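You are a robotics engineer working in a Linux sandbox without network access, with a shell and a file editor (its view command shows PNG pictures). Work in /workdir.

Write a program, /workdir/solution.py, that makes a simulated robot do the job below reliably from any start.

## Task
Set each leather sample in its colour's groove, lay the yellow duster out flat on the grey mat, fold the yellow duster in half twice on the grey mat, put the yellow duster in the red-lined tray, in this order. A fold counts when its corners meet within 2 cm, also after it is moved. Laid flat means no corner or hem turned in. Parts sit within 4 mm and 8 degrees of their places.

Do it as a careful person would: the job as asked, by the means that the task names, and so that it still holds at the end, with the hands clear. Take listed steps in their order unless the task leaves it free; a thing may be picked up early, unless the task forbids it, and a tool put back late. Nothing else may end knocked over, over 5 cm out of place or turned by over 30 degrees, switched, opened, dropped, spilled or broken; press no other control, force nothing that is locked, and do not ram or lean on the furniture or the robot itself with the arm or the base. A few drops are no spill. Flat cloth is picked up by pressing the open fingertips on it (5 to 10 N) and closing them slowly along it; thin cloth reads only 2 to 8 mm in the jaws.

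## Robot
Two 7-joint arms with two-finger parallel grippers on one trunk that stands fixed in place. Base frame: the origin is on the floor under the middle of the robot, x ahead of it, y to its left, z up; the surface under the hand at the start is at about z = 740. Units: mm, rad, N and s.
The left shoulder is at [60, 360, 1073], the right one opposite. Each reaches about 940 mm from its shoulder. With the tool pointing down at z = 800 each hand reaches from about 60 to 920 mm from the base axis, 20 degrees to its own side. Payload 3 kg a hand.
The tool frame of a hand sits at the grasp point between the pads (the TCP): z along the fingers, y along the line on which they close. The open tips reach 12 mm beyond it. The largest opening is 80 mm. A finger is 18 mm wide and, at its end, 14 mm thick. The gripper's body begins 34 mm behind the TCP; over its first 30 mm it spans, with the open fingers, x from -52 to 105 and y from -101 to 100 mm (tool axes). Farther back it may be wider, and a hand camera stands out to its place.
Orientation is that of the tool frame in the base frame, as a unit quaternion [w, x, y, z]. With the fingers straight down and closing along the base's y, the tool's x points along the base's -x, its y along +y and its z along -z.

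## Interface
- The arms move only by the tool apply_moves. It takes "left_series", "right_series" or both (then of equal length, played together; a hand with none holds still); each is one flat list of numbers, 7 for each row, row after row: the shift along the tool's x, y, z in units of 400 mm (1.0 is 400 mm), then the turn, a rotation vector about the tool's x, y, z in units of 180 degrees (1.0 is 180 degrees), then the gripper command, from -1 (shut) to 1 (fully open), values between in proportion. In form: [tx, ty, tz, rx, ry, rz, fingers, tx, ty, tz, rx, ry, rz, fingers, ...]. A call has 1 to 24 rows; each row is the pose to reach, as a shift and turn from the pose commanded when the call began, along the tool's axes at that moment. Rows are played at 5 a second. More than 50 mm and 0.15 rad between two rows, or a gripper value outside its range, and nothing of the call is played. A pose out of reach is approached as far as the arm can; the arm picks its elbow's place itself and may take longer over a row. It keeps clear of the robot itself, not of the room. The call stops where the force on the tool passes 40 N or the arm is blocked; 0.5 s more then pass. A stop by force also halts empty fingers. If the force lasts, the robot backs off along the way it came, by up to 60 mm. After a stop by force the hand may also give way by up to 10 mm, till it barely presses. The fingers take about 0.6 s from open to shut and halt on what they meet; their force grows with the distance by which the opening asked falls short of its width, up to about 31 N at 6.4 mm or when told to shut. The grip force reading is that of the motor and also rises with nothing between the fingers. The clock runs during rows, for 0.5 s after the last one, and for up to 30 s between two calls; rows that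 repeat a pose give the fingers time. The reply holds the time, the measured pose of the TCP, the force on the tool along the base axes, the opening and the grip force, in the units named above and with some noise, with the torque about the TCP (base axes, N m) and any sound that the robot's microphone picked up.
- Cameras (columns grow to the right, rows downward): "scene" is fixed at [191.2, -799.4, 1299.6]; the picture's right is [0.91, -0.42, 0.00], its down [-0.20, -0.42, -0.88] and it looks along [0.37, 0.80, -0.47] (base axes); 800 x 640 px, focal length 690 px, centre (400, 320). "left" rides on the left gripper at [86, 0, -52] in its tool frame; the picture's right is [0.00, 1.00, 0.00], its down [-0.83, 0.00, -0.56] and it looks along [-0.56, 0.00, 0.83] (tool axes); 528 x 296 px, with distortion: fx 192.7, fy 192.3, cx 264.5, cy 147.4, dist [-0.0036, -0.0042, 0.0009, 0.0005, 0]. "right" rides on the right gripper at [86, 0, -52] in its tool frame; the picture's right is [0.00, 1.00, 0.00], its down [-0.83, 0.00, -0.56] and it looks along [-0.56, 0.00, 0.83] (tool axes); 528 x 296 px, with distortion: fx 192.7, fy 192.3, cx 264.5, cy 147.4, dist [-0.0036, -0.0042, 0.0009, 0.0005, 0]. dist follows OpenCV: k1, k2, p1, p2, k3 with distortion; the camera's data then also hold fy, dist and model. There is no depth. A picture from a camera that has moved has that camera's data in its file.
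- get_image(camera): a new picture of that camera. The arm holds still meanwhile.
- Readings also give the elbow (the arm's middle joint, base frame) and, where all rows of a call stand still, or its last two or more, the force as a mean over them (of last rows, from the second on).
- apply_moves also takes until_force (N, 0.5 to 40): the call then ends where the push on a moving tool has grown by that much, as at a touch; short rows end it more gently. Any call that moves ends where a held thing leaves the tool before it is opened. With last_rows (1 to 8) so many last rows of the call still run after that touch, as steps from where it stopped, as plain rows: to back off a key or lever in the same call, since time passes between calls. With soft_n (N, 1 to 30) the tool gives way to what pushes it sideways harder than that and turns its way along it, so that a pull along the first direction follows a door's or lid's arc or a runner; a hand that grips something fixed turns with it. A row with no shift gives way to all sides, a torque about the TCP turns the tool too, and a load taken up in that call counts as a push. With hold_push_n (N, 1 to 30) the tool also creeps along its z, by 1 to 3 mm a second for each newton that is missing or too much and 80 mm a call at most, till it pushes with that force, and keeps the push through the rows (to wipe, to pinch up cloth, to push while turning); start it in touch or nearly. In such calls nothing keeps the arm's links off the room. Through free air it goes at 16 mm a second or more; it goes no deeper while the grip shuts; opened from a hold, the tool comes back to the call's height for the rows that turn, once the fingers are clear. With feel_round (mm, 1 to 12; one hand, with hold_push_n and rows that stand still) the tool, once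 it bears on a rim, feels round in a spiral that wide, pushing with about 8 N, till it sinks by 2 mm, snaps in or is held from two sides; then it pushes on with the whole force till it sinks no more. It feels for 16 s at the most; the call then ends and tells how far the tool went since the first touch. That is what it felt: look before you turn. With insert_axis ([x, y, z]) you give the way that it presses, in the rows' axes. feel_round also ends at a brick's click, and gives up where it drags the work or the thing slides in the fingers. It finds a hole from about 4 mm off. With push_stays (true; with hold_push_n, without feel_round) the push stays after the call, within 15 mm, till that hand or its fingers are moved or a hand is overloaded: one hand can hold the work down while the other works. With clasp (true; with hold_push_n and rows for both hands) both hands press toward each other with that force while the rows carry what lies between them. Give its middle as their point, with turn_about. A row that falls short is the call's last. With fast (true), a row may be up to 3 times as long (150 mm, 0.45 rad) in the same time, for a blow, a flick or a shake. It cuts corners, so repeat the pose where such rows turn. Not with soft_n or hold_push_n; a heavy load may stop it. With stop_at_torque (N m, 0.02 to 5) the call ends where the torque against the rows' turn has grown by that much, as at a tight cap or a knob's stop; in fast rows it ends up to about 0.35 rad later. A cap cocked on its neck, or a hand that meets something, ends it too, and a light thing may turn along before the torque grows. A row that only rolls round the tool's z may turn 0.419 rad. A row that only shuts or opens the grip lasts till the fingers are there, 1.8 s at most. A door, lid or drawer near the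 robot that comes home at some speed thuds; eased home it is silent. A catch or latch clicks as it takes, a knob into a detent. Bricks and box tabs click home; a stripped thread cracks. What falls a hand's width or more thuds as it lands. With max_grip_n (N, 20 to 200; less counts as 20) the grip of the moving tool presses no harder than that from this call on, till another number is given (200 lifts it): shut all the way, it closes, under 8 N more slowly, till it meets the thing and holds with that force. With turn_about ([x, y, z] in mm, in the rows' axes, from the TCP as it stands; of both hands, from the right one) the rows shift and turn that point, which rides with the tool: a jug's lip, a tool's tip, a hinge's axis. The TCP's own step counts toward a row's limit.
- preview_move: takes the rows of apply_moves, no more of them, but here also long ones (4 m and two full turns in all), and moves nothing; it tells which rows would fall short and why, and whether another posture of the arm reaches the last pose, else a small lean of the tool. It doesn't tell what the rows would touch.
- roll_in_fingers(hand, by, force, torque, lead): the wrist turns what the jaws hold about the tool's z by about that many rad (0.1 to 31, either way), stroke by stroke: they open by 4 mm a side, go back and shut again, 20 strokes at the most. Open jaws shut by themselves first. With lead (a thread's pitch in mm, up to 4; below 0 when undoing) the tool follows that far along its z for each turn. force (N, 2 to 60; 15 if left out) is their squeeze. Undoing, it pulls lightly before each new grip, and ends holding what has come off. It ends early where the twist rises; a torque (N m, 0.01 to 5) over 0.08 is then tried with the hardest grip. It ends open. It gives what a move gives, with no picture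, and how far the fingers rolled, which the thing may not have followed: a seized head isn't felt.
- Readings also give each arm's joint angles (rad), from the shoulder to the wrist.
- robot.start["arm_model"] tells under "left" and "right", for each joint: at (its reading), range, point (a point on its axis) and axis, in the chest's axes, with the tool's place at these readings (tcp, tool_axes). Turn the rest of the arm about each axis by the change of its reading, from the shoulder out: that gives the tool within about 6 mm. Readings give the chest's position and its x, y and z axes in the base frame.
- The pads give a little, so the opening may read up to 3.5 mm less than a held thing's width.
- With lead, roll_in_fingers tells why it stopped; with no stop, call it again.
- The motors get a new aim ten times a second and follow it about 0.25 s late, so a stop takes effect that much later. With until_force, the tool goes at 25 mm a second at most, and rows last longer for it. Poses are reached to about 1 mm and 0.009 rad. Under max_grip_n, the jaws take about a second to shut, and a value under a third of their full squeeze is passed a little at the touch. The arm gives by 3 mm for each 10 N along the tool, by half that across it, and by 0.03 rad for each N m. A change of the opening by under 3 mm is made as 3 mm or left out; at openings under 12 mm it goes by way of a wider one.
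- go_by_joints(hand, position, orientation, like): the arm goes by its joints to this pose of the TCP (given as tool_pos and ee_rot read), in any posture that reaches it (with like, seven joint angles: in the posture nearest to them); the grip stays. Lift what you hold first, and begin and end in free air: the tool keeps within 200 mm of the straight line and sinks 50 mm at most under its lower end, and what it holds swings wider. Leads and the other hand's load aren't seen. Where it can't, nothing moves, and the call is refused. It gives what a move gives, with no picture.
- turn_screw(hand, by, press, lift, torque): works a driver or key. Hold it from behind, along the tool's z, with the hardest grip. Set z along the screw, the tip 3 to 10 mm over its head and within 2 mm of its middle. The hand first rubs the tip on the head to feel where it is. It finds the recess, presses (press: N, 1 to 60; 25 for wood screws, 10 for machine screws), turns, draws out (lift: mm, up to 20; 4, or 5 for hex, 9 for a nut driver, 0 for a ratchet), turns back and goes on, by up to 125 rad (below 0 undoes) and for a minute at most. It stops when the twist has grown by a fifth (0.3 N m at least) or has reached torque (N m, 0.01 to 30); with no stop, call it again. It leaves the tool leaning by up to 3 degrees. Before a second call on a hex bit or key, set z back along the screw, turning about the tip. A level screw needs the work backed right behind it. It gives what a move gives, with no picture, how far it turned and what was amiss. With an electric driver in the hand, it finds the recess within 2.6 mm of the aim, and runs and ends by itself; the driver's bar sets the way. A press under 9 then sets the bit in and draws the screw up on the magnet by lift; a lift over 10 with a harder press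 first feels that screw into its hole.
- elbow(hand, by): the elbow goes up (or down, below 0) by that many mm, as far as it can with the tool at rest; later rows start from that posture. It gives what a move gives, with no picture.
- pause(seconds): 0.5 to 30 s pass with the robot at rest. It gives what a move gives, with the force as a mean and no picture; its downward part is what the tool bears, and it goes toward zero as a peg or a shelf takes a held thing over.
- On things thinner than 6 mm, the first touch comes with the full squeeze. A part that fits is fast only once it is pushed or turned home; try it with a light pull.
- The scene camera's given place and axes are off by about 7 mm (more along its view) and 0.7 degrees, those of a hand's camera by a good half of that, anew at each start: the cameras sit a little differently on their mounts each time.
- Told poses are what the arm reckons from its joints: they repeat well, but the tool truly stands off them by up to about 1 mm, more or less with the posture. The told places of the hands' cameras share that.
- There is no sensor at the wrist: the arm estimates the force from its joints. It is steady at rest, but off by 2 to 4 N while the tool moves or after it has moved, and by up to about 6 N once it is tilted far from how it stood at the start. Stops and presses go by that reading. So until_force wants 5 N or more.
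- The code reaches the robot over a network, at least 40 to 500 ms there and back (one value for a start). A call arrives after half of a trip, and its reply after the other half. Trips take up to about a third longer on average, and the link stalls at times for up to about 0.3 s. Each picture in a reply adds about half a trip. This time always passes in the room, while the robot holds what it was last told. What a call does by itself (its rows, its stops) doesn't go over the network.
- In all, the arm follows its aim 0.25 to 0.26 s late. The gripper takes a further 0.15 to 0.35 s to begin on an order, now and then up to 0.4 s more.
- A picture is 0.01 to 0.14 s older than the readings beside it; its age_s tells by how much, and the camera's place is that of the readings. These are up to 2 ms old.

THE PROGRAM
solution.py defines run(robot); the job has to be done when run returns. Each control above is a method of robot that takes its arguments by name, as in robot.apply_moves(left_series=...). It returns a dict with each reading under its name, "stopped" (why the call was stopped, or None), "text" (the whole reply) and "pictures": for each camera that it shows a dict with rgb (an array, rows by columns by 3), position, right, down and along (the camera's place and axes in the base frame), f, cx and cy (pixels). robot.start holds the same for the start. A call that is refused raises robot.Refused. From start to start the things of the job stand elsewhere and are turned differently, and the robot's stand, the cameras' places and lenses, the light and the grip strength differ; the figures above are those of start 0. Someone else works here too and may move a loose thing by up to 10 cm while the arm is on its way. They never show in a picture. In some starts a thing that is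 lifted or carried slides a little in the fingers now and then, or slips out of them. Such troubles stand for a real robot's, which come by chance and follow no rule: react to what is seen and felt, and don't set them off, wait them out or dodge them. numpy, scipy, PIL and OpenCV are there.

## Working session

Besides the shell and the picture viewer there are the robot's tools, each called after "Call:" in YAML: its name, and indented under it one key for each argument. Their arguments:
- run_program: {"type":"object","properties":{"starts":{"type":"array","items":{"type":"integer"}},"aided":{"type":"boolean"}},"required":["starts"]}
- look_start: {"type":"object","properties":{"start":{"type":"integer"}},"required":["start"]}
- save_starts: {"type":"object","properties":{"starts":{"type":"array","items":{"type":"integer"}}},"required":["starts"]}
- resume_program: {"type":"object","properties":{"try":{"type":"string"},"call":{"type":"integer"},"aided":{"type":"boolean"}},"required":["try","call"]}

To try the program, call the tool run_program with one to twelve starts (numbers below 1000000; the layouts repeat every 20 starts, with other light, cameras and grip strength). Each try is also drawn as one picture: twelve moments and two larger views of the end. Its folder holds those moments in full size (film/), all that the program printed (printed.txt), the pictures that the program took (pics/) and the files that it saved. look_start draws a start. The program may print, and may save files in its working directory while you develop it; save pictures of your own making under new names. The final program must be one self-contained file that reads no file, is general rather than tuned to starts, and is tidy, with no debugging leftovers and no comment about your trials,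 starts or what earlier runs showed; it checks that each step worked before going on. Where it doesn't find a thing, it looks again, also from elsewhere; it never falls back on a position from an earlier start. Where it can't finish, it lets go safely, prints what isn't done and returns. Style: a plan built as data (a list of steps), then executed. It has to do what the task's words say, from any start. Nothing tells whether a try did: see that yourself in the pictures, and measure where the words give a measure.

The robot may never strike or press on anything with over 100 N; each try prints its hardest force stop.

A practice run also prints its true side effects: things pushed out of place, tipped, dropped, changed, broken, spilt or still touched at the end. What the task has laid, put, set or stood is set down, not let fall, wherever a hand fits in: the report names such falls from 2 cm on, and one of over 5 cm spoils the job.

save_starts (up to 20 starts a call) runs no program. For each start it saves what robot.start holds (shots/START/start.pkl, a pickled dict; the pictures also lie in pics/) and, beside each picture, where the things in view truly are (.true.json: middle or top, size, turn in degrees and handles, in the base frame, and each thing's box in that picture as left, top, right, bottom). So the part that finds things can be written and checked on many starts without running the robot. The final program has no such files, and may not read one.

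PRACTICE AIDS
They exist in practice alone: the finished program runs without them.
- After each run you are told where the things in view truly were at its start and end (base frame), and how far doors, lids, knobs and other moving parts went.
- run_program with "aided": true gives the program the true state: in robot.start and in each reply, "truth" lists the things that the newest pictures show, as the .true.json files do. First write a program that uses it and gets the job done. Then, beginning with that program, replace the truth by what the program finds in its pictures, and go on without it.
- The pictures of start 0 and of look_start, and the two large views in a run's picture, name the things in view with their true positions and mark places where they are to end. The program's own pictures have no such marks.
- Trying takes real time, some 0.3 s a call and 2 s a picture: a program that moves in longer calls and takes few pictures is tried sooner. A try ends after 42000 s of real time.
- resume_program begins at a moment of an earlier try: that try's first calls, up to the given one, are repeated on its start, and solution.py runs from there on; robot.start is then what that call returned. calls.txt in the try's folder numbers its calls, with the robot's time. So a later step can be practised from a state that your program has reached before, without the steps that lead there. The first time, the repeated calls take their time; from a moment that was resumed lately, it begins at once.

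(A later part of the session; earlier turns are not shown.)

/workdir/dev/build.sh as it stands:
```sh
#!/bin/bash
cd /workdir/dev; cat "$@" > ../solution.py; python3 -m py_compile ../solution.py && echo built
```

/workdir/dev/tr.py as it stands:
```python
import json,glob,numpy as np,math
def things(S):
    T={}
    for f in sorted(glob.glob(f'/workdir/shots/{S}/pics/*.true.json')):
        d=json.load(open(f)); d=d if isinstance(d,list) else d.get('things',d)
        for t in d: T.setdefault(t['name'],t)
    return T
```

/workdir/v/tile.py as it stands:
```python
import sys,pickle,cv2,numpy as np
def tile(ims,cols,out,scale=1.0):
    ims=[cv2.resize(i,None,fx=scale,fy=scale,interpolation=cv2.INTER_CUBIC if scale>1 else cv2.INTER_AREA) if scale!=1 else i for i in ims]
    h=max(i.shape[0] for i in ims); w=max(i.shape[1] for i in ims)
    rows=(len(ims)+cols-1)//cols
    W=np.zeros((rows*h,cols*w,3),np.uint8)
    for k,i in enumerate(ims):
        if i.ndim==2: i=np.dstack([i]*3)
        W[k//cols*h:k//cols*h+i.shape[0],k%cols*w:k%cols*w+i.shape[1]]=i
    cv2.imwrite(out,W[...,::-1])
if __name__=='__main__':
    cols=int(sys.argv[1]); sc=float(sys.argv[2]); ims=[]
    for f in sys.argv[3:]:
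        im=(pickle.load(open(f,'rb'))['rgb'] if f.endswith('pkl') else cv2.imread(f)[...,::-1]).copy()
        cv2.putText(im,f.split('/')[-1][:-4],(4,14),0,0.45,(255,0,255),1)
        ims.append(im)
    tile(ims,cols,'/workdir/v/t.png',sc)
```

```bash
cd /workdir/src; cat cloth.py
```

```text
# ---------------------------------------------------------------- the duster: grips and strokes

HANDS = (("left", 1), ("right", -1))


class ClothHands:
    """The ways in which the hands look at, take, lay down and smooth the duster."""

    SEARCH_SPOTS = ((150, 280), (0, 0), (-60, 280), (100, -200), (220, 420))

    def __init__(self, site):
        self.site, self.arms = site, site.arms
        self.spot = None    # where the duster is thought to be

    def holds(self, side):
        return self.arms.grip[side] < 8 and self.arms.width(side) > 0.7

    def look_down(self, spot, distance):
        """A view of the spot with the left camera, from as nearly straight above as the arm reaches."""
        site = self.site
        poses = [vantage(at(spot, site.table), distance, site.mat[2], pitch, 44) for pitch in range(23, -18, -5)]
        site.travel("left", next((pose for pose in poses if within_reach("left", pose)), poses[-1]), 90)
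        return self.arms.look("left")

    def survey(self, distance=430):
        """The duster's whole outline, seen from above with the hands out of the way."""
        site, arms = self.site, self.arms
        arms.move({"right": site.aside("right"), "left": site.aside("left")[:1]})
        arms.untwist("right")
        for spot in [self.spot] * (self.spot is not None) + [site.point(*spot) for spot in self.SEARCH_SPOTS]:
            for _ in range(3):
                outline = trace_duster(self.look_down(spot, distance), site.table + 4)
                if outline is None:
                    break
                centred = length(outline.middle - spot[:2]) < distance / 5
                spot = outline.middle
                if outline.whole and centred:
                    self.spot = spot
                    dbg_cloth(self, outline)  #DBG
                    return outline
                distance += 0 if outline.whole or not centred else 70
        raise Hitch("the yellow duster is not found")

    def glance(self, spot):
        """The outline as far as it can be seen while the right hand holds on to the duster."""
        outline = trace_duster(self.look_down(spot, 430), self.site.table + 4)
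        if outline is None or not self.holds("right"):
            raise Hitch("the duster is not where it was laid")
        dbg_cloth(self, outline)  #DBG
        return outline

    def press(self, side, spot, turn, opening, hover=50):
        """Sets the fingertips on the cloth at the spot. Returns the TCP's place at the touch."""
        site, arms = self.site, self.arms
        spot = spot[:2] - TIP * attitude(turn)[:2, 2]
        level = site.contact[side] + 9 * math.sin(math.radians(abs(turn[1])))
        site.travel(side, To(at(spot, level + 12), turn, opening), hover + TIP)
        return arms.touch(side, spot, turn, level - 4, level + 8)

    def pinch(self, side, spot, turn, opening=44, drift=(0, 0), hover=50):
        """Presses the open fingertips on the cloth and shuts them slowly along it; drift steers where they meet."""
        start = self.press(side, spot, turn, opening, hover) - (0, 0, 1)
        print('z%.1f' % (start[2] + 1 - self.site.contact[side]), end=' ')  #DBG
        widths = list(np.linspace(opening, 10, 1 + round((opening - 10) / 4))[1:]) + [10, 10, 0, 0, 0, 0]
        rises = [0] * (len(widths) - 4) + [3, 6, 8, 9]
        rub = 0.6 * attitude(turn)[:, 0]
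        self.arms.go(side, *(To(start + at(drift, 0) * (opening - width) / 2 + rub * (-1) ** i + (0, 0, rise), turn, width)
                             for i, (width, rise) in enumerate(zip(widths, rises))))
        print('w%.1f' % self.arms.width(side), end=' ')  #DBG
        if not self.holds(side):
            raise Hitch("the fingers did not catch the cloth")

    def scoop(self, side, point, along, inward, natural):
        """Takes a hem at the point, shutting across it; of the two ways round, the yaw nearer to natural."""
        yaw = natural + wrap(bearing(along) - natural, 180)
        self.pinch(side, point + 12 * inward, (yaw, 0, 0), drift=0.75 * inward)

    def scoop_corner(self, side, corner, edge, natural):
        self.scoop(side, corner.tip + 16 * corner.hems[edge], corner.hems[edge], corner.inward(edge), natural)

    def release(self, side):
        here = self.arms.pos(side)
        self.arms.go(side, To(grip=20), To(grip=50), To(here + (0, 0, 1), grip=60), To(here + (0, 0, 70)), step=20)

    def pair(self, frame, x, z, span, grip=None, pitch=0.0):
        """Both hands facing each other, span apart across the frame's x axis, at that height over the table."""
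        return {side: To(at(placed(vec(x, sign * span / 2), frame), self.site.table + z),
                         (frame[2] - sign * 90, pitch, 0), grip) for side, sign in HANDS}

    def both(self, *pairs, step):
        self.arms.move({side: [pair[side] for pair in pairs] for side in SIDES}, step)

    def between_hands(self):
        """The frame of pair() that the hands stand in, and their span."""
        left, right = (self.arms.pos(side)[:2] for side in SIDES)
        return np.r_[(left + right) / 2, wrap(bearing(left - right) - 90)], length(left - right)

    def raise_and_carry(self, frame, x, z, span, pitch=0.0, rise_first=1.0):
        """Lifts what both hands hold and takes it to x of the frame; a share rise_first of the lift comes first."""
        start, _ = self.between_hands()
        goal = np.r_[placed(vec(x, 0), frame), frame[2]]
        count = max(4, math.ceil(abs(goal[2] - start[2]) / 6))
        low = self.arms.pos("left")[2] - self.site.table
        heights = np.linspace(low + rise_first * (z - low), z, count + 1)
        self.both(*(self.pair(between, 0, height, span, pitch=pitch)
                    for between, height in zip(np.linspace(start, goal, count + 1), heights)), step=24)

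    def wipe_off(self, frame, x, span, distance):
        """Opens the fingers while they stroke on by the distance, which smooths the part that they held."""
        way = np.sign(distance)
        self.both(*(self.pair(frame, x + shift, z, span, grip) for shift, z, grip in (
            (2 * way, 23, 15), (4 * way, 23, 40), (0.65 * distance, 21, 60), (distance, 21, 60), (distance, 60, 60))),
            step=10)

    def let_go(self):
        """Lowers whatever the hands hold to just over the table, opens them and raises them."""
        site, arms = self.site, self.arms
        holding = [side for side in SIDES if self.holds(side)]
        if holding:
            shift = site.point(0, 0) - np.mean([arms.pos(side) for side in holding], axis=0)
            shift *= min(arms.pos(side)[2] for side in holding) > site.table + 100
            arms.move({side: [To(at(arms.pos(side) + shift, arms.pos(side)[2])),
                              To(at(arms.pos(side) + shift, site.table + 45))] for side in holding}, step=25)
        arms.move({side: [To(arms.pos(side) + (0, 0, 4), grip=30), To(grip=60), To(arms.pos(side) + (0, 0, 5))]
                   + site.aside(side)[:1] for side in SIDES}, step=25)


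# ---------------------------------------------------------------- the duster: spreading, folding, putting away

class Folder(ClothHands):
    """Lays the duster out flat, folds it twice and puts it in the tray."""

    FAR_LIMIT = 165.0   # how far beyond the mat's middle a low hand may go
    PITCH = -13.0       # keeps the wrists apart when the hands work close together

    def __init__(self, site):
        super().__init__(site)
        self.outline = None     # as last seen; None once the duster has been handled
        self.folds = 0

    def seen(self):
        if self.outline is None:
            self.outline = self.survey(260 if self.folds else 430)
        return self.outline

    def handle(self):
        """The present outline, which is forgotten since the duster is about to be moved."""
        outline, self.outline = self.seen(), None
        return outline

    def find_tray(self):
        site = self.site
        self.arms.move({"right": site.aside("right")})
        for spot in [site.tray] * (site.tray is not None) + [site.point(*spot) for spot in self.SEARCH_SPOTS[2::-1]]:
            for distance in (340, 260, 260):
                pose = spot_tray(self.look_down(spot, distance), site.table)
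                if pose is None:
                    break
                if distance < 300 and length(pose[:2] - spot[:2]) < 25:
                    site.tray = pose
                    print('tray', (pose - np.r_[T('red-lined')['centre'][:2], T('red-lined')['yaw'] + 90]).round(1), self.lane() - site.mat)  #DBG
                    return
                spot = pose
        raise Hitch("the red-lined tray is not found")

    def lane(self):
        """The frame along whose x axis the duster is laid: on the mat, and between the board and the tray."""
        site = self.site
        square = np.array([(1, 1), (1, -1), (-1, 1), (-1, -1)])
        right = local(placed(square * BOARD_HALF_SIZE, site.board), site.mat)[:, 1].max() + 158
        left = local(placed(square * TRAY_HALF_SIZE, site.tray), site.mat)[:, 1].min() - 158
        y = np.clip(-0.2 * site.mat[1], right, left) if right < left else (right + left) / 2
        return np.r_[site.point(0, np.clip(y, -40, 40))[:2], site.mat[2]]

    # ---- from a heap to an open sheet

    def trail(self, side, hang, end, yaw):
        """Lets the duster hang from one hand, and lays it down in a line. Returns the way to its tail."""
        site, arms = self.site, self.arms
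        hang, end = site.point(*hang), site.point(*end)
        here = arms.pos(side)
        arms.go(side, To(at(here + 0.2 * (hang - here), site.table + 200)),
                To(at(here + 0.5 * (hang - here), hang[2]), (yaw, 0, 0)), To(hang), To(hang + (0, 0, 1)), step=30)
        arms.go(side, To(end - at(40 * unit((end - hang)[:2]), -15)), To(end), step=22)
        self.spot = (end + 200 * unit(at(hang - end, 0)))[:2]
        return unit((hang - end)[:2])

    def open_up(self):
        """Finds two corners of one hem by letting the duster hang, since its lowest point is always a corner."""
        site, arms, lane = self.site, self.arms, self.lane()
        heap = self.handle()
        self.pinch("left", heap.middle, (site.mat[2], 0, 0), 60, hover=90)
        tailward = self.trail("left", (-75, -55, 400), (170, 270, 30), site.mat[2])
        self.release("left")

        rope = self.survey()
        first = rope.corner(rope.farthest(tailward), 45)
        print('A', round(first.angle), np.round(first.runs), round(first.blunt), dbg_corner(first.tip), end=' ')  #DBG
        arms.move({"left": site.aside("left")})
        self.scoop_corner("right", first, int(np.argmax(first.runs)), site.mat[2] + 50)
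        tailward = self.trail("right", (-130, 165, 450), (150, -200, 28), site.mat[2] + 37)

        kite = self.glance(site.point(-40, 110))
        opposite = kite.corner(kite.farthest(tailward))
        edge = int(np.argmax(opposite.runs))
        reach = length(opposite.tip - arms.pos("right")[:2])
        print('C', round(opposite.angle), np.round(opposite.runs), round(opposite.blunt), round(reach), dbg_corner(opposite.tip), end=' ')  #DBG
        if reach < 335 or opposite.runs[edge] < 60:
            raise Hitch("the duster does not hang from a corner")
        # Held beside the opposite corner, the sheet doubles unevenly and a neighbouring corner hangs lowest.
        beside = opposite.tip + np.clip(opposite.runs[edge] - 10, 70, 100) * opposite.hems[edge]
        self.scoop("left", kite.nearest(beside), opposite.hems[edge], opposite.inward(edge), site.mat[2] - 60)
        self.hang_and_lay(lane, 305, -160, 140)
        self.release("left")

        sail = self.glance(placed(vec(0, 130), lane))
        held = arms.pos("right")[:2]
        second = sail.corner(sail.farthest(-heading(lane[2])), 50)
        print('D', round(second.angle), np.round(second.runs), round(second.blunt), round(length(second.tip - held)), dbg_corner(second.tip), end=' ')  #DBG
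        if length(second.tip - held) < 225:
            raise Hitch("no second corner has come free")
        self.scoop_corner("left", second, second.edge_toward(held), site.mat[2] - 50)
        self.lay_out(1, 256)

    def hang_and_lay(self, frame, span, start, end):
        """Hangs the duster from both hands at x = start and draws it down on to the mat, to x = end."""
        way = np.sign(end - start)
        while not all(within_reach(*item) for item in self.pair(frame, start, 295, span).items()):
            start -= 5
        self.raise_and_carry(frame, start, 295, span, rise_first=0.4)
        self.both(self.pair(frame, end - 40 * way, 38, span), self.pair(frame, end, 23, span), step=22)
        self.spot = placed(vec(end - 130 * way, 0), frame)

    def lay_out(self, way, span):
        """Lays down the duster, held by the corners of a hem, away from the robot (way 1) or toward it (-1)."""
        lane, end = self.lane(), self.FAR_LIMIT - 40 if way > 0 else -150
        self.hang_and_lay(lane, span, end - 320 * way, end)
        self.wipe_off(lane, end, span, 40 * way)

    # ---- from an open sheet to a flat one

    def is_flat(self):
        outline = self.seen()
        corners = outline.box_corners().values()
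        return (outline.cover > 0.93 and outline.box()[1].min() > DUSTER_SIDE - 10 and outline.dent() < 9
                and all(corner.flaw < 8 for corner in corners) and on_mat(outline.points, self.site.mat).max() < 0)

    def hem(self, outline, way):
        """The corners of the far (way 1) or near (-1) hem, the direction from right to left, and the one outward."""
        corners = outline.box_corners()
        ends = {side: corners[way, sign] for side, sign in HANDS}
        along = unit(ends["left"].tip - ends["right"].tip)
        return ends, along, -way * leftward(along)

    def slide(self, way):
        """Draws the sheet along the mat by the corners of a hem, which pulls out creases and turned-in edges."""
        site, outline = self.site, self.handle()
        ends, along, outward = self.hem(outline, way)
        room = 188 - max(way * local(corner.tip, site.mat)[0] for corner in ends.values())
        distance = min(room, 65)
        turns = {side: (bearing(outward * way) - sign * 90, 0, 0) for side, sign in HANDS}
        spots = {side: ends[side].tip - 18 * sign * along - 22 * outward for side, sign in HANDS}
        self.arms.move({side: [To(at(spots[side], site.table + 70), turns[side], 0)] for side in SIDES})
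        starts = {side: self.press(side, spots[side], turns[side], 0) - (0, 0, 0.5) for side in SIDES}
        self.arms.move({side: [To(starts[side] + at(shift * outward + 6 * sign * along, rise))
                               for shift, rise in ((10, 0), (distance, 0), (distance, 25))] for side, sign in HANDS}, 8)
        print('slide', way, round(distance), end=' ')  #DBG

    def lay_again(self, way):
        """Takes the sheet up by the corners of a hem and lays it down afresh."""
        ends, along, outward = self.hem(self.handle(), way)
        turns = {side: (bearing(outward * way) - sign * 90, 0, 0) for side, sign in HANDS}
        self.arms.move({side: [To(at(ends[side].tip, self.site.table + 90), turns[side], 44)] for side in SIDES})
        for (side, _), other in zip(HANDS, ("right", "left")):
            self.scoop_corner(side, ends[side], ends[side].edge_toward(ends[other].tip), turns[side][0])
        print('again', way, round(self.between_hands()[1]), end=' ')  #DBG
        self.lay_out(way, np.clip(self.between_hands()[1] + 2, 250, 262))

    def spread(self):
        """Brings the duster one stage nearer to lying flat."""
        self.folds = 0
        if self.site.tray is None:
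            self.find_tray()
        outline = self.seen()
        flaws = {}
        for way in (1, -1):
            ends = list(self.hem(outline, way)[0].values())
            flaws[way] = sum(corner.flaw for corner in ends) + max(DUSTER_SIDE - 8 - length(ends[0].tip - ends[1].tip), 0) / 2
        way = min(flaws, key=flaws.get)
        print('flaws', {k: round(v) for k, v in flaws.items()}, end=' ')  #DBG
        if outline.cover < 0.55 or flaws[way] > 70:
            self.open_up()
            way = -1
        else:
            self.lay_again(way)
            way = -way
        outline = self.seen()
        if outline.cover > 0.8 and all(corner.flaw < 12 for corner in self.hem(outline, way)[0].values()):
            self.slide(way)

    # ---- folding

    def fold_first(self):
        """Lifts the sheet by the middles of its side hems and lays it down doubled, the lower layer a little longer."""
        site, outline, lane = self.site, self.handle(), self.lane()
        corners = outline.box_corners()
        middles = {side: outline.nearest((corners[1, sign].tip + corners[-1, sign].tip) / 2) for side, sign in HANDS}
        along = unit(middles["left"] - middles["right"])
        turns = {side: (bearing(along) - 90 - sign * 90, 0, 0) for side, sign in HANDS}
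        self.arms.move({side: [To(at(middles[side], site.table + 90), turns[side], 46)] for side in SIDES})
        for side, sign in HANDS:
            self.pinch(side, middles[side] - 18 * sign * along + self.OVERLAP / 2 * leftward(along), turns[side], 46)
        span = self.between_hands()[1] - 1
        self.raise_and_carry(lane, -150, 165, span)
        self.both(self.pair(lane, -150, 164, span), self.pair(lane, -10, 38, span), self.pair(lane, 35, 23, span), step=15)
        self.wipe_off(lane, 35, span, 45)
        self.spot, self.folds = placed(vec(-25, 0), lane), 1

    OVERLAP = 7.0

    def fold_second(self):
        """Lifts the strip by the middles of its long edges, turns it and lays it down doubled."""
        site, outline, lane = self.site, self.handle(), self.lane()
        corners = outline.box_corners()
        hem, crease = (outline.nearest((corners[way, 1].tip + corners[way, -1].tip) / 2) for way in (-1, 1))
        across = unit(crease - hem)
        turns = {"left": (bearing(across), self.PITCH, 0), "right": (bearing(across) + 180, self.PITCH, 0)}
        self.arms.move({"left": [To(at(hem - 40 * across, site.table + 110), turns["left"], 48)],
                        "right": [To(at(crease - 250 * leftward(across), site.table + 160), turns["right"], 48)]})
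        self.pinch("left", hem + 12 * across, turns["left"], 48)
        self.arms.look("left", 'hem'); dbg_cloth(self)  #DBG
        self.pinch("right", crease - 12 * across, turns["right"], 48, hover=40)
        span = self.between_hands()[1] + 2
        self.raise_and_carry(lane, -130, 165, span, self.PITCH)
        self.lay_folded(lane, span, (-130, 164), (10, 41), (55, 24))
        self.spot, self.folds = placed(vec(-10, 0), lane), 2

    def lay_folded(self, frame, span, *way):
        self.both(*(self.pair(frame, x, z, span, pitch=self.PITCH) for x, z in way), step=14)
        x, z = way[-1]
        self.both(*(self.pair(frame, x, z + rise, span, grip, self.PITCH)
                    for rise, grip in ((0, 15), (0, 38), (1, 38), (50, 38))), step=10)

    def put_away(self):
        """Takes the folded duster by both ends of its last crease and lays it in the tray."""
        site, arms = self.site, self.arms
        self.find_tray()
        self.outline = None
        ends, along, outward = self.hem(self.handle(), 1)
        crease = np.r_[(ends["left"].tip + ends["right"].tip) / 2, bearing(outward)]
        span = length(ends["left"].tip - ends["right"].tip) - 18
        # The outer fingers, a little lower than the inner ones, push the crease into the jaws.
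        grasps = {side: pose._replace(turn=leaning(pose.turn, outward, 2))
                  for side, pose in self.pair(crease, -5, 70, span, 38, self.PITCH).items()}
        arms.move({side: [pose._replace(pos=pose.pos + at(90 * sign * along, 60)), pose]
                   for (side, sign), pose in zip(HANDS, grasps.values())})
        starts = {side: self.press(side, pose.pos + TIP * attitude(pose.turn)[:, 2], pose.turn, 38) - (0, 0, 1)
                  for side, pose in grasps.items()}
        stroke = [(0.45 * (38 - width), 0, width) for width in np.linspace(38, 8, 9)[1:]]
        stroke += [(14.5, 0, 8), (13.5, 0, 8), (14.5, 0, 8)] + [(15.5, rise, 0) for rise in (2, 5, 7, 8)]
        arms.move({side: [To(starts[side] + at(-shift * outward, rise), grip=width) for shift, rise, width in stroke]
                   for side in SIDES})
        print('regrasp', arms.width("left"), arms.width("right"), end=' ')  #DBG
        if not all(map(self.holds, SIDES)):
            raise Hitch("the fingers did not catch the folded duster")
        self.both(self.pair(crease, -78, 110, span, pitch=self.PITCH), step=20)
        self.raise_and_carry(site.tray, -110, 190, span, self.PITCH)
        self.lay_folded(site.tray, span, (-100, 160), (20, 45), (52, 28))
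        self.spot = site.tray[:2]
```

```bash
cd /workdir/src; cat shape.py site.py debug.py x5.py build.sh
```

```text
# ---------------------------------------------------------------- seeing: duster and tray

DUSTER_SIDE = 298.0
TRAY_HALF_SIZE, TRAY_WALL, TRAY_FLOOR, TRAY_HEIGHT = 100.0, 6.0, 4.0, 24.0


class Corner(namedtuple("Corner", "tip hems runs blunt")):
    """A corner of an outline: the ways of its two edges, how far each runs straight, and how much its tip lacks."""

    @property
    def angle(self):
        return math.degrees(math.acos(np.clip(self.hems[0] @ self.hems[1], -1, 1)))

    @property
    def flaw(self):
        """How much, roughly in mm, it differs from a square corner that lies flat."""
        return self.blunt + max(abs(self.angle - 90) - 5, 0) / 2

    def edge_toward(self, point):
        """Which of the two edges leads toward the point."""
        return int(np.argmax(np.array(self.hems) @ (point[:2] - self.tip)))

    def inward(self, edge):
        """The direction from that edge into the cloth."""
        return leftward(self.hems[edge]) * (1 if edge == 0 else -1)


class Outline:
    """The duster's silhouette from above, as points 2 mm apart, counter-clockwise."""

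    SPACING = 2.0

    def __init__(self, border, whole):
        walked = np.r_[0, np.cumsum(np.linalg.norm(np.diff(border, axis=0, append=border[:1]), axis=1))]
        steps = np.arange(0, walked[-1], self.SPACING)
        self.points = np.stack([np.interp(steps, walked[:-1], border[:, i]) for i in (0, 1)], -1)
        self.whole = whole
        moments = cv2.moments(self.points.astype(np.float32))
        self.middle = vec(moments["m10"], moments["m01"]) / moments["m00"]
        self.cover = moments["m00"] / DUSTER_SIDE ** 2

    def farthest(self, direction):
        return self.points[np.argmax(self.points @ direction[:2])]

    def nearest(self, point):
        return self.points[np.argmin(np.linalg.norm(self.points - point[:2], axis=1))]

    def corner(self, near, reach=60.0):
        """The corner at the outline's point nearest to near, from lines along the next reach mm on both sides."""
        index = np.argmin(np.linalg.norm(self.points - near[:2], axis=1))
        lines, runs = [], []
        for sense in (1, -1):
            ahead = np.roll(self.points, -index, axis=0)[::sense][:len(self.points) // 2]
            part = ahead[min(5, len(ahead) - 3):round(reach / self.SPACING)]
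            way = np.linalg.svd(part - part.mean(0))[2][0]
            lines.append((part.mean(0), way * np.sign(way @ (part[-1] - part[0]))))
            runs.append(self.straight_run(ahead[3:]))
        (first, first_way), (second, second_way) = lines
        tip = self.points[index]
        if abs(first_way @ second_way) < 0.8:
            tip = first + first_way * ((second - first) @ leftward(second_way)) / (first_way @ leftward(second_way))
        return Corner(tip, (first_way, second_way), runs, np.linalg.norm(self.points - tip, axis=1).min())

    @staticmethod
    def straight_run(points):
        """How far the points follow a nearly straight line from the first."""
        run = 0.0
        for count in range(6, len(points), 3):
            chord = points[count] - points[0]
            if np.abs((points[:count] - points[0]) @ leftward(unit(chord))).max() > 3 + length(chord) / 25:
                break
            run = length(chord)
        return run

    def box(self):
        """The pose, within 45 degrees of the base's axes, and the size of the tightest rectangle round the outline."""
        yaw = wrap(cv2.minAreaRect(self.points.astype(np.float32))[2], 90)
        own = local(self.points, vec(0, 0, yaw))
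        return np.r_[placed((own.max(0) + own.min(0)) / 2, vec(0, 0, yaw)), yaw], np.ptp(own, axis=0)

    def box_corners(self):
        """The outline's corners by their place: {(x sign, y sign): Corner}."""
        yaw = self.box()[0][2]
        return {signs: self.corner(self.farthest(placed(signs, vec(0, 0, yaw))), 80)
                for signs in ((1, 1), (-1, 1), (-1, -1), (1, -1))}

    def dent(self):
        """How far the outline strays from the straight lines between its four corners."""
        tips = np.array([corner.tip for corner in self.box_corners().values()], np.float32)
        return max(abs(cv2.pointPolygonTest(tips, tuple(point), True)) for point in self.points[::3])


def trace_duster(view, z):
    """The outline of the duster in a view, taken at the level z, or None."""
    plan = Plan(view, view.eye, 1200, z, 1.5)
    _, red, yellow = np.moveaxis(tones(plan.rgb), -1, 0)
    strength = np.where(plan.seen & (red > -0.15), yellow - 1.5 * np.maximum(red, 0.1), 0)
    labels, count = ndimage.label(ndimage.binary_opening(strength > 0.36, iterations=2))
    sizes = np.bincount(labels.ravel())[1:] * plan.scale ** 2
    if count == 0 or sizes.max() < 3000:
        return None
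    cloth = ndimage.binary_fill_holes(labels == 1 + np.argmax(sizes))
    cloth = ndimage.binary_dilation(cloth, iterations=4, mask=strength > 0.36)
    # On the dark mat the true edge lies where the colour is half way, which is farther in.
    shine = plan.rgb[..., :2].mean(-1) - plan.rgb[..., 2]
    cloth &= (shine > 0.5 * ndimage.maximum_filter(shine, 7)) | ndimage.binary_erosion(cloth, iterations=3)
    border = max(cv2.findContours(cloth.astype(np.uint8), cv2.RETR_EXTERNAL, cv2.CHAIN_APPROX_NONE)[0], key=len)
    border = ndimage.gaussian_filter1d(plan.point(border[:, 0, ::-1]), 1.0, axis=0, mode="wrap")
    return Outline(border, plan.seen[ndimage.binary_dilation(cloth, iterations=3)].all())


def spot_tray(view, table):
    """The pose of the tray with the red lining, or None."""
    plan = Plan(view, view.eye, 1200, table + TRAY_FLOOR, 2.5)
    light, red, yellow = np.moveaxis(tones(plan.rgb), -1, 0)
    lining = plan.seen & (red > 0.38) & (yellow < red - 0.05) & (light < view.white() - 0.7)

    def shape(points):
        distance = square_distance(points, TRAY_HALF_SIZE - TRAY_WALL)
        return share((distance < 0) & (distance > -20)) - share((distance > 0) & (distance < 12))

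    pose, score = plan.peak(*plan.match(lining, shape, 160, range(-45, 45, 2)))
    spot_tray.info = score  #DBG
    return pose if score > 0.4 else None


# ---------------------------------------------------------------- the workplace

class Site:
    """The arms, and what is known of the table that they work on."""

    SURVEY_SPOTS = ((540, 0), (620, 150), (620, -150), (420, 150), (420, -150))

    def __init__(self, robot):
        self.arms = Arms(robot)
        self.table = 740.0
        self.mat = None
        self.leaflet = None
        self.board = None
        self.tray = None
        self.contact = {}       # each hand's TCP height when its fingertips touch the mat

    def point(self, x, y, z=None):
        """A point given in the mat's frame, with its height over the table."""
        return at(placed(vec(x, y), self.mat), self.table + (MAT_THICKNESS if z is None else z))

    def aside(self, side):
        """The way of a hand up and out to its own side."""
        here = self.arms.pos(side)
        rest = vec(400, (450 if side == "left" else -450) + (0 if self.mat is None else self.mat[1] / 2), self.table + 260)
        return [To(at(here, max(here[2], self.table + 130))), To(rest, (0, 0, 0))]

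    def get_bearings(self):
        """Finds the mat, feels its height with each hand, and calibrates each hand's camera on its edges."""
        arms, poses = self.arms, []
        for side, other, sign in (("left", "right", -1), ("right", "left", 1)):
            arms.move({other: self.aside(other), side: [To(at(arms.pos(side), self.table + 300), grip=44)]})
            if self.mat is None:
                self.mat = self.search_mat(side)
            views = []
            for x, y, distance, yaw, pitch in ((0, 0, 450, 0, 23), (0, 0, 340, 90, 23), (70, 0, 300, 165, 23),
                                               (90, 20, 210, 90, 0), (110, 0, 210, 0, 0)):
                arms.go(side, vantage(self.point(x, sign * y), distance, sign * yaw, pitch))
                views.append(arms.look(side))
            arms.gain[side] = grey_gain(views[0], self.mat, self.point(0, 0)[2])
            self.feel_mat(side)
            views = [View(view.picture, np.zeros(6), arms.gain[side]) for view in views]
            try:
                pose, arms.mount[side] = calibrate(views, self.mat, self.contact[side] - TIP)
            except Hitch:
                self.mat = None
                raise
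            poses.append(pose)
            self.mat = np.mean(poses, axis=0)
            print(side, arms.mount[side].round(1), self.contact[side], end=" ")  #DBG
        self.table = np.mean(list(self.contact.values())) - TIP - MAT_THICKNESS

    def search_mat(self, side):
        for spot in self.SURVEY_SPOTS:
            self.arms.go(side, vantage(at(spot, self.table), 470, 0))
            pose = spot_mat(self.arms.look(side), self.table + MAT_THICKNESS)
            if pose is not None:
                return pose
        raise Hitch("the grey mat is not found")

    def feel_mat(self, side):
        spot, level = self.point(0, 40), self.table + MAT_THICKNESS + TIP
        self.arms.go(side, To(at(spot, level + 40), (0, 0, 0)), To(at(spot, level + 12)))
        self.contact[side] = self.arms.touch(side, spot, (0, 0, 0), level - 12, level + 6)[2]
        self.arms.go(side, To(at(spot, level + 100)))

    def clearance(self, pos, turn):
        """How far the hand's body stays in front of the leaflet at this pose."""
        if self.leaflet is None:
            return math.inf
        body = [(x, sign * y, -34) for x, y in ((-52, 25), (-30, 101), (30, 101), (108, 25)) for sign in (-1, 1)]
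        points = pos + np.array(body) @ attitude(turn).T
        own = local(points, self.leaflet)
        gaps = LEAFLET_SLOPE * (points[:, 2] - self.table) - own[:, 0]
        return gaps.min() if np.abs(own[:, 1]).min() < LEAFLET_HALF_WIDTH + 20 else math.inf

    def clear_of_leaflet(self, pos):
        """The position, moved away from the leaflet as far as an upright hand needs to turn freely."""
        if self.leaflet is None:
            return pos
        lack = local(pos, self.leaflet)[0] + 128 - LEAFLET_SLOPE * (pos[2] + 34 - self.table)
        return pos - max(lack, 0) * at(heading(self.leaflet[2]), 0)

    def travel(self, side, pose, height):
        """Takes a hand to the pose, rising to that height over the table first, and keeps it off the leaflet."""
        here = self.arms.pos(side)
        raised = at(here, max(here[2], self.table + height))
        over = at(pose.pos, max(pose.pos[2], self.table + height))
        self.arms.go(side, To(raised), To(self.clear_of_leaflet(raised)),
                     pose._replace(pos=self.clear_of_leaflet(over)), To(over), pose)
        if pose.pos[2] > self.table + 130:
            self.arms.untwist(side)


# ---------------------------------------------------------------- DEBUG
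import pickle, sys, base64, traceback, time as _time
_T0 = _time.time()
np.set_printoptions(precision=2, suppress=True, linewidth=200)
_look, _move = Arms.look, Arms.move
DBG = {'n': 0, 'truth': {}, 'tag': None}
def _note(r):
    for t in (r.get('truth') or []): DBG['truth'][t['name']] = t
def look(self, side, tag=None):
    r = self.robot.get_image(camera=side); _note(r)
    p = r['pictures'][side]; d = dict(p)
    d['reading'] = {k: v for k, v in self.reading.items() if k not in ('pictures', 'text', 'truth')}
    d['truth'] = r.get('truth'); d['mount'] = self.mount[side]; d['gain'] = self.gain[side]; d['side'] = side; d['grip'] = self.grip[side]
    f = sys._getframe(1)
    while f.f_code.co_name in ('look_from', 'look_down', 'survey', 'glance', 'seen', 'handle'): f = f.f_back
    name = '%03d_%s_%s' % (DBG['n'], side[0], tag or f.f_code.co_name.strip('<>')); DBG['n'] += 1
    pickle.dump(d, open(name + '.pkl', 'wb'))
    v = View(p, self.mount[side], self.gain[side]); v.name = name
    return v
def move(self, ways, *a, **k):
    try:
        return _move(self, ways, *a, **k)
    except Hitch as e:
        f = sys._getframe(1); st = []
        while f and len(st) < 4: st.append(f'{f.f_code.co_name}:{f.f_lineno}'); f = f.f_back
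        print('STOP', self.reading['time_s'], st, str(e)[:110]); raise
    finally:
        _note(self.reading)
Arms.look, Arms.move = look, move
def T(name):
    for k, t in DBG['truth'].items():
        if k.startswith(name): return t
NAMES = ('tan', 'black', 'red l', 'teal', 'brown', 'silver', 'pink')
def tpose(n):
    t = T(NAMES[n]); return t and np.r_[placed(vec(-4.1, 0), vec(*t['centre'][:2], t['yaw'])), t['yaw']]
def dbg_board():
    B = T('grooved'); bp = vec(*B['centre'][:2], B['yaw'])
    for n in range(7):
        t = T(NAMES[n])
        if t: print(NAMES[n][:3], (local(tpose(n), bp) - (GROOVE_APEXES[n], 0)).round(1), wrap(t['yaw'] - B['yaw']), t['tilt'], t['foot_top_z'][1] - B['foot_top_z'][1], end=' | ')
    print()
def ckpt(tag, *objs):
    a = objs[0].arms; a.wait()
    skip = ('arms', 'site', 'robot', 'reading', 'sorter')
    st = [{k: (('Board', tuple(v)) if isinstance(v, Board) else v) for k, v in vars(o).items() if k not in skip} for o in (a,) + objs]
    pickle.dump({'t': a.reading['time_s'], 'st': st, 'pos': np.r_[a.pos('left'), a.pos('right')], 'only': False}, open(f'ck_{tag}.state', 'wb'))
def restore(blob, *objs):
    a = objs[0].arms; a.wait()
    for c in pickle.loads(base64.b64decode(blob)):
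        if length(c['pos'] - np.r_[a.pos('left'), a.pos('right')]) < 1.0 or c['only']:
            for o, s in zip((a,) + objs, c['st']):
                for k, v in s.items(): setattr(o, k, Board(*v[1]) if isinstance(v, tuple) and len(v) and isinstance(v[0], str) and v[0] == 'Board' else v)
            return
def dbg_corner(tip):
    c = np.array(T('yellow')['own_corners']); d = np.linalg.norm(c[:, :2] - tip, axis=1)
    return '#%d:%.0f' % (d.argmin(), d.min())
def dbg_cloth(f, o=None):
    t = T('yellow'); c = np.array(t['own_corners'])
    g = sorted(round(length(c[i] - c[j])) for i, j in ((0, 3), (1, 2), (0, 1), (2, 3), (0, 2), (1, 3)))
    s = '[%d t%.0f open %.2f' % (DBG['n'] - 1, f.arms.reading['time_s'], t['lies_open'])
    if o is not None:
        s += ' cov %.2f' % o.cover
        if o.cover > 0.7 or f.folds: s += ' box %d %d@%d,%d dent %.0f fl %s' % (*o.box()[1], *local(o.box()[0], f.site.mat), o.dent(), ' '.join('%.0f' % k.flaw for k in o.box_corners().values()))
    if f.folds: s += ' gaps ' + ' '.join(map(str, g[:2] if g[-1] > 200 else g))
    print(s + ']')
def run(robot):
    _note(robot.start)
    site = Site(robot); fo = Folder(site); so = Sorter(site)
    site.get_bearings()
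    B = T('grooved'); site.board = vec(*B['centre'][:2], B['yaw'])
    try:
        for n in range(6):
            try:
                if fo.is_flat(): break
                fo.spread()
            except Hitch as e:
                print('HITCH', e); fo.outline = None; fo.let_go()
        else: return
        fo.outline = None; ckpt('flat', site, fo)
        fo.fold_first(); ckpt('f1', site, fo); fo.fold_second(); ckpt('f2', site, fo); fo.seen(); fo.put_away(); fo.seen()
    except Hitch as e: print('HITCH', e); fo.let_go()
    finally: print(site.arms.reading['time_s'], round(_time.time() - _T0))
#!/bin/bash
cd /workdir/src; cat "$@" > ../solution.py; python3 -m py_compile ../solution.py && echo built
```

```bash
cd /workdir; ls; ls dev; cat dev/pv.py; cat dev/L.py | head -60; cat dev/rs.py; ls tries 2>/dev/null | tail -20
```

```text
__pycache__
dev
pics
runs
shots
solution.py
src
start0
v
L.py
M031.pkl
build.sh
cam.py
col.pkl
e1.py
e10.py
e11.py
e12.py
e13.py
e14.py
e15.py
e16.py
e17.py
e18.py
e19.py
e2.py
e20.py
e21.py
e3.py
e4.py
e5.py
e6.py
e7.py
e8.py
e9.py
lib0.py
pv.py
rs.py
t1.py
t10.py
t11.py
t12.py
t13.py
t14.py
t15.py
t16.py
t17.py
t18.py
t19.py
t2.py
t20.py
t21.py
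t22.py
t23.py
t24.py
t25.py
t26.py
t27.py
t28.py
t29.py
t3.py
t30.py
t31.py
t4.py
t5.py
t6.py
t7.py
t8.py
t9.py
tr.py
# usage: pv.py cols RUN:n,n,n ... -> top views with the outline and true corners
from L import *
ims=[]
cols=int(sys.argv[1]); size=float(os.environ.get('S',640)); px=int(os.environ.get('P',320))
for a in sys.argv[2:]:
    run,ns=a.split(':')
    for n in ns.split(','):
        d=pk(run,'%03d_*'%int(n))[0]; v=View(d,d['mount'],d['gain']); t=tget(d,'yellow'); c=np.array(t['own_corners'])
        mid=c[:,:2].mean(0); pl=Plan(v,mid,size,744,size/px); im=np.clip(pl.rgb*pl.seen[...,None],0,255).astype(np.uint8)[::-1,::-1].copy()
        P=lambda p:(int(px-1-(p[1]-pl.origin[1])/pl.scale),int(px-1-(p[0]-pl.origin[0])/pl.scale))
        for i,q in enumerate(c): cv2.circle(im,P(q),3,(255,0,0),-1); cv2.putText(im,str(i),(P(q)[0]+4,P(q)[1]-3),0,0.45,(0,255,255),1)
        cv2.putText(im,'%s:%s %.2f'%(run.split('start')[1],n,t['lies_open']),(4,14),0,0.5,(255,60,255),1)
        ims.append(im)
show(ims,cols)
import sys, glob, pickle, numpy as np, cv2, time
np.set_printoptions(precision=2, suppress=True, linewidth=170)
sys.path.insert(0,'/workdir/v'); sys.path.insert(0,'/workdir/dev')
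from tile import tile
from tr import things
import os
for m in ('core','sight','board','site','samples','shape','cloth'):
    f=f'/workdir/src/{m}.py'
    if os.path.exists(f): exec(compile(open(f).read(),f,'exec'),globals())
def pk(run,pat): return [pickle.load(open(f,'rb'))|{'file':f} for f in sorted(glob.glob(f'/workdir/runs/{run}/{pat}.pkl'))]
def tget(d,name):
    for t in d.get('truth') or []:
        if t['name'].startswith(name): return t
def show(ims,cols,scale=1): tile([np.clip(i,0,255).astype(np.uint8) for i in ims],cols,'/workdir/v/t.png',scale)
# usage: rs.py RUN:TAG ... -> writes src/state.py, prints the call numbers
import sys, pickle, base64, re
out=[]
for a in sys.argv[1:]:
    run,tag=a.split(':'); c=pickle.load(open(f'/workdir/runs/{run}/ck_{tag}.state','rb')); c['only']=len(sys.argv)==2; out.append(c)
    print(run,tag,c['t'],[l.strip() for l in open(f'/workdir/runs/{run}/calls.txt') if 'pause' in l and ('%.1f'%c['t']) in l])
open('/workdir/src/state.py','w').write('BLOB = %r\n'%base64.b64encode(pickle.dumps(out)))
```

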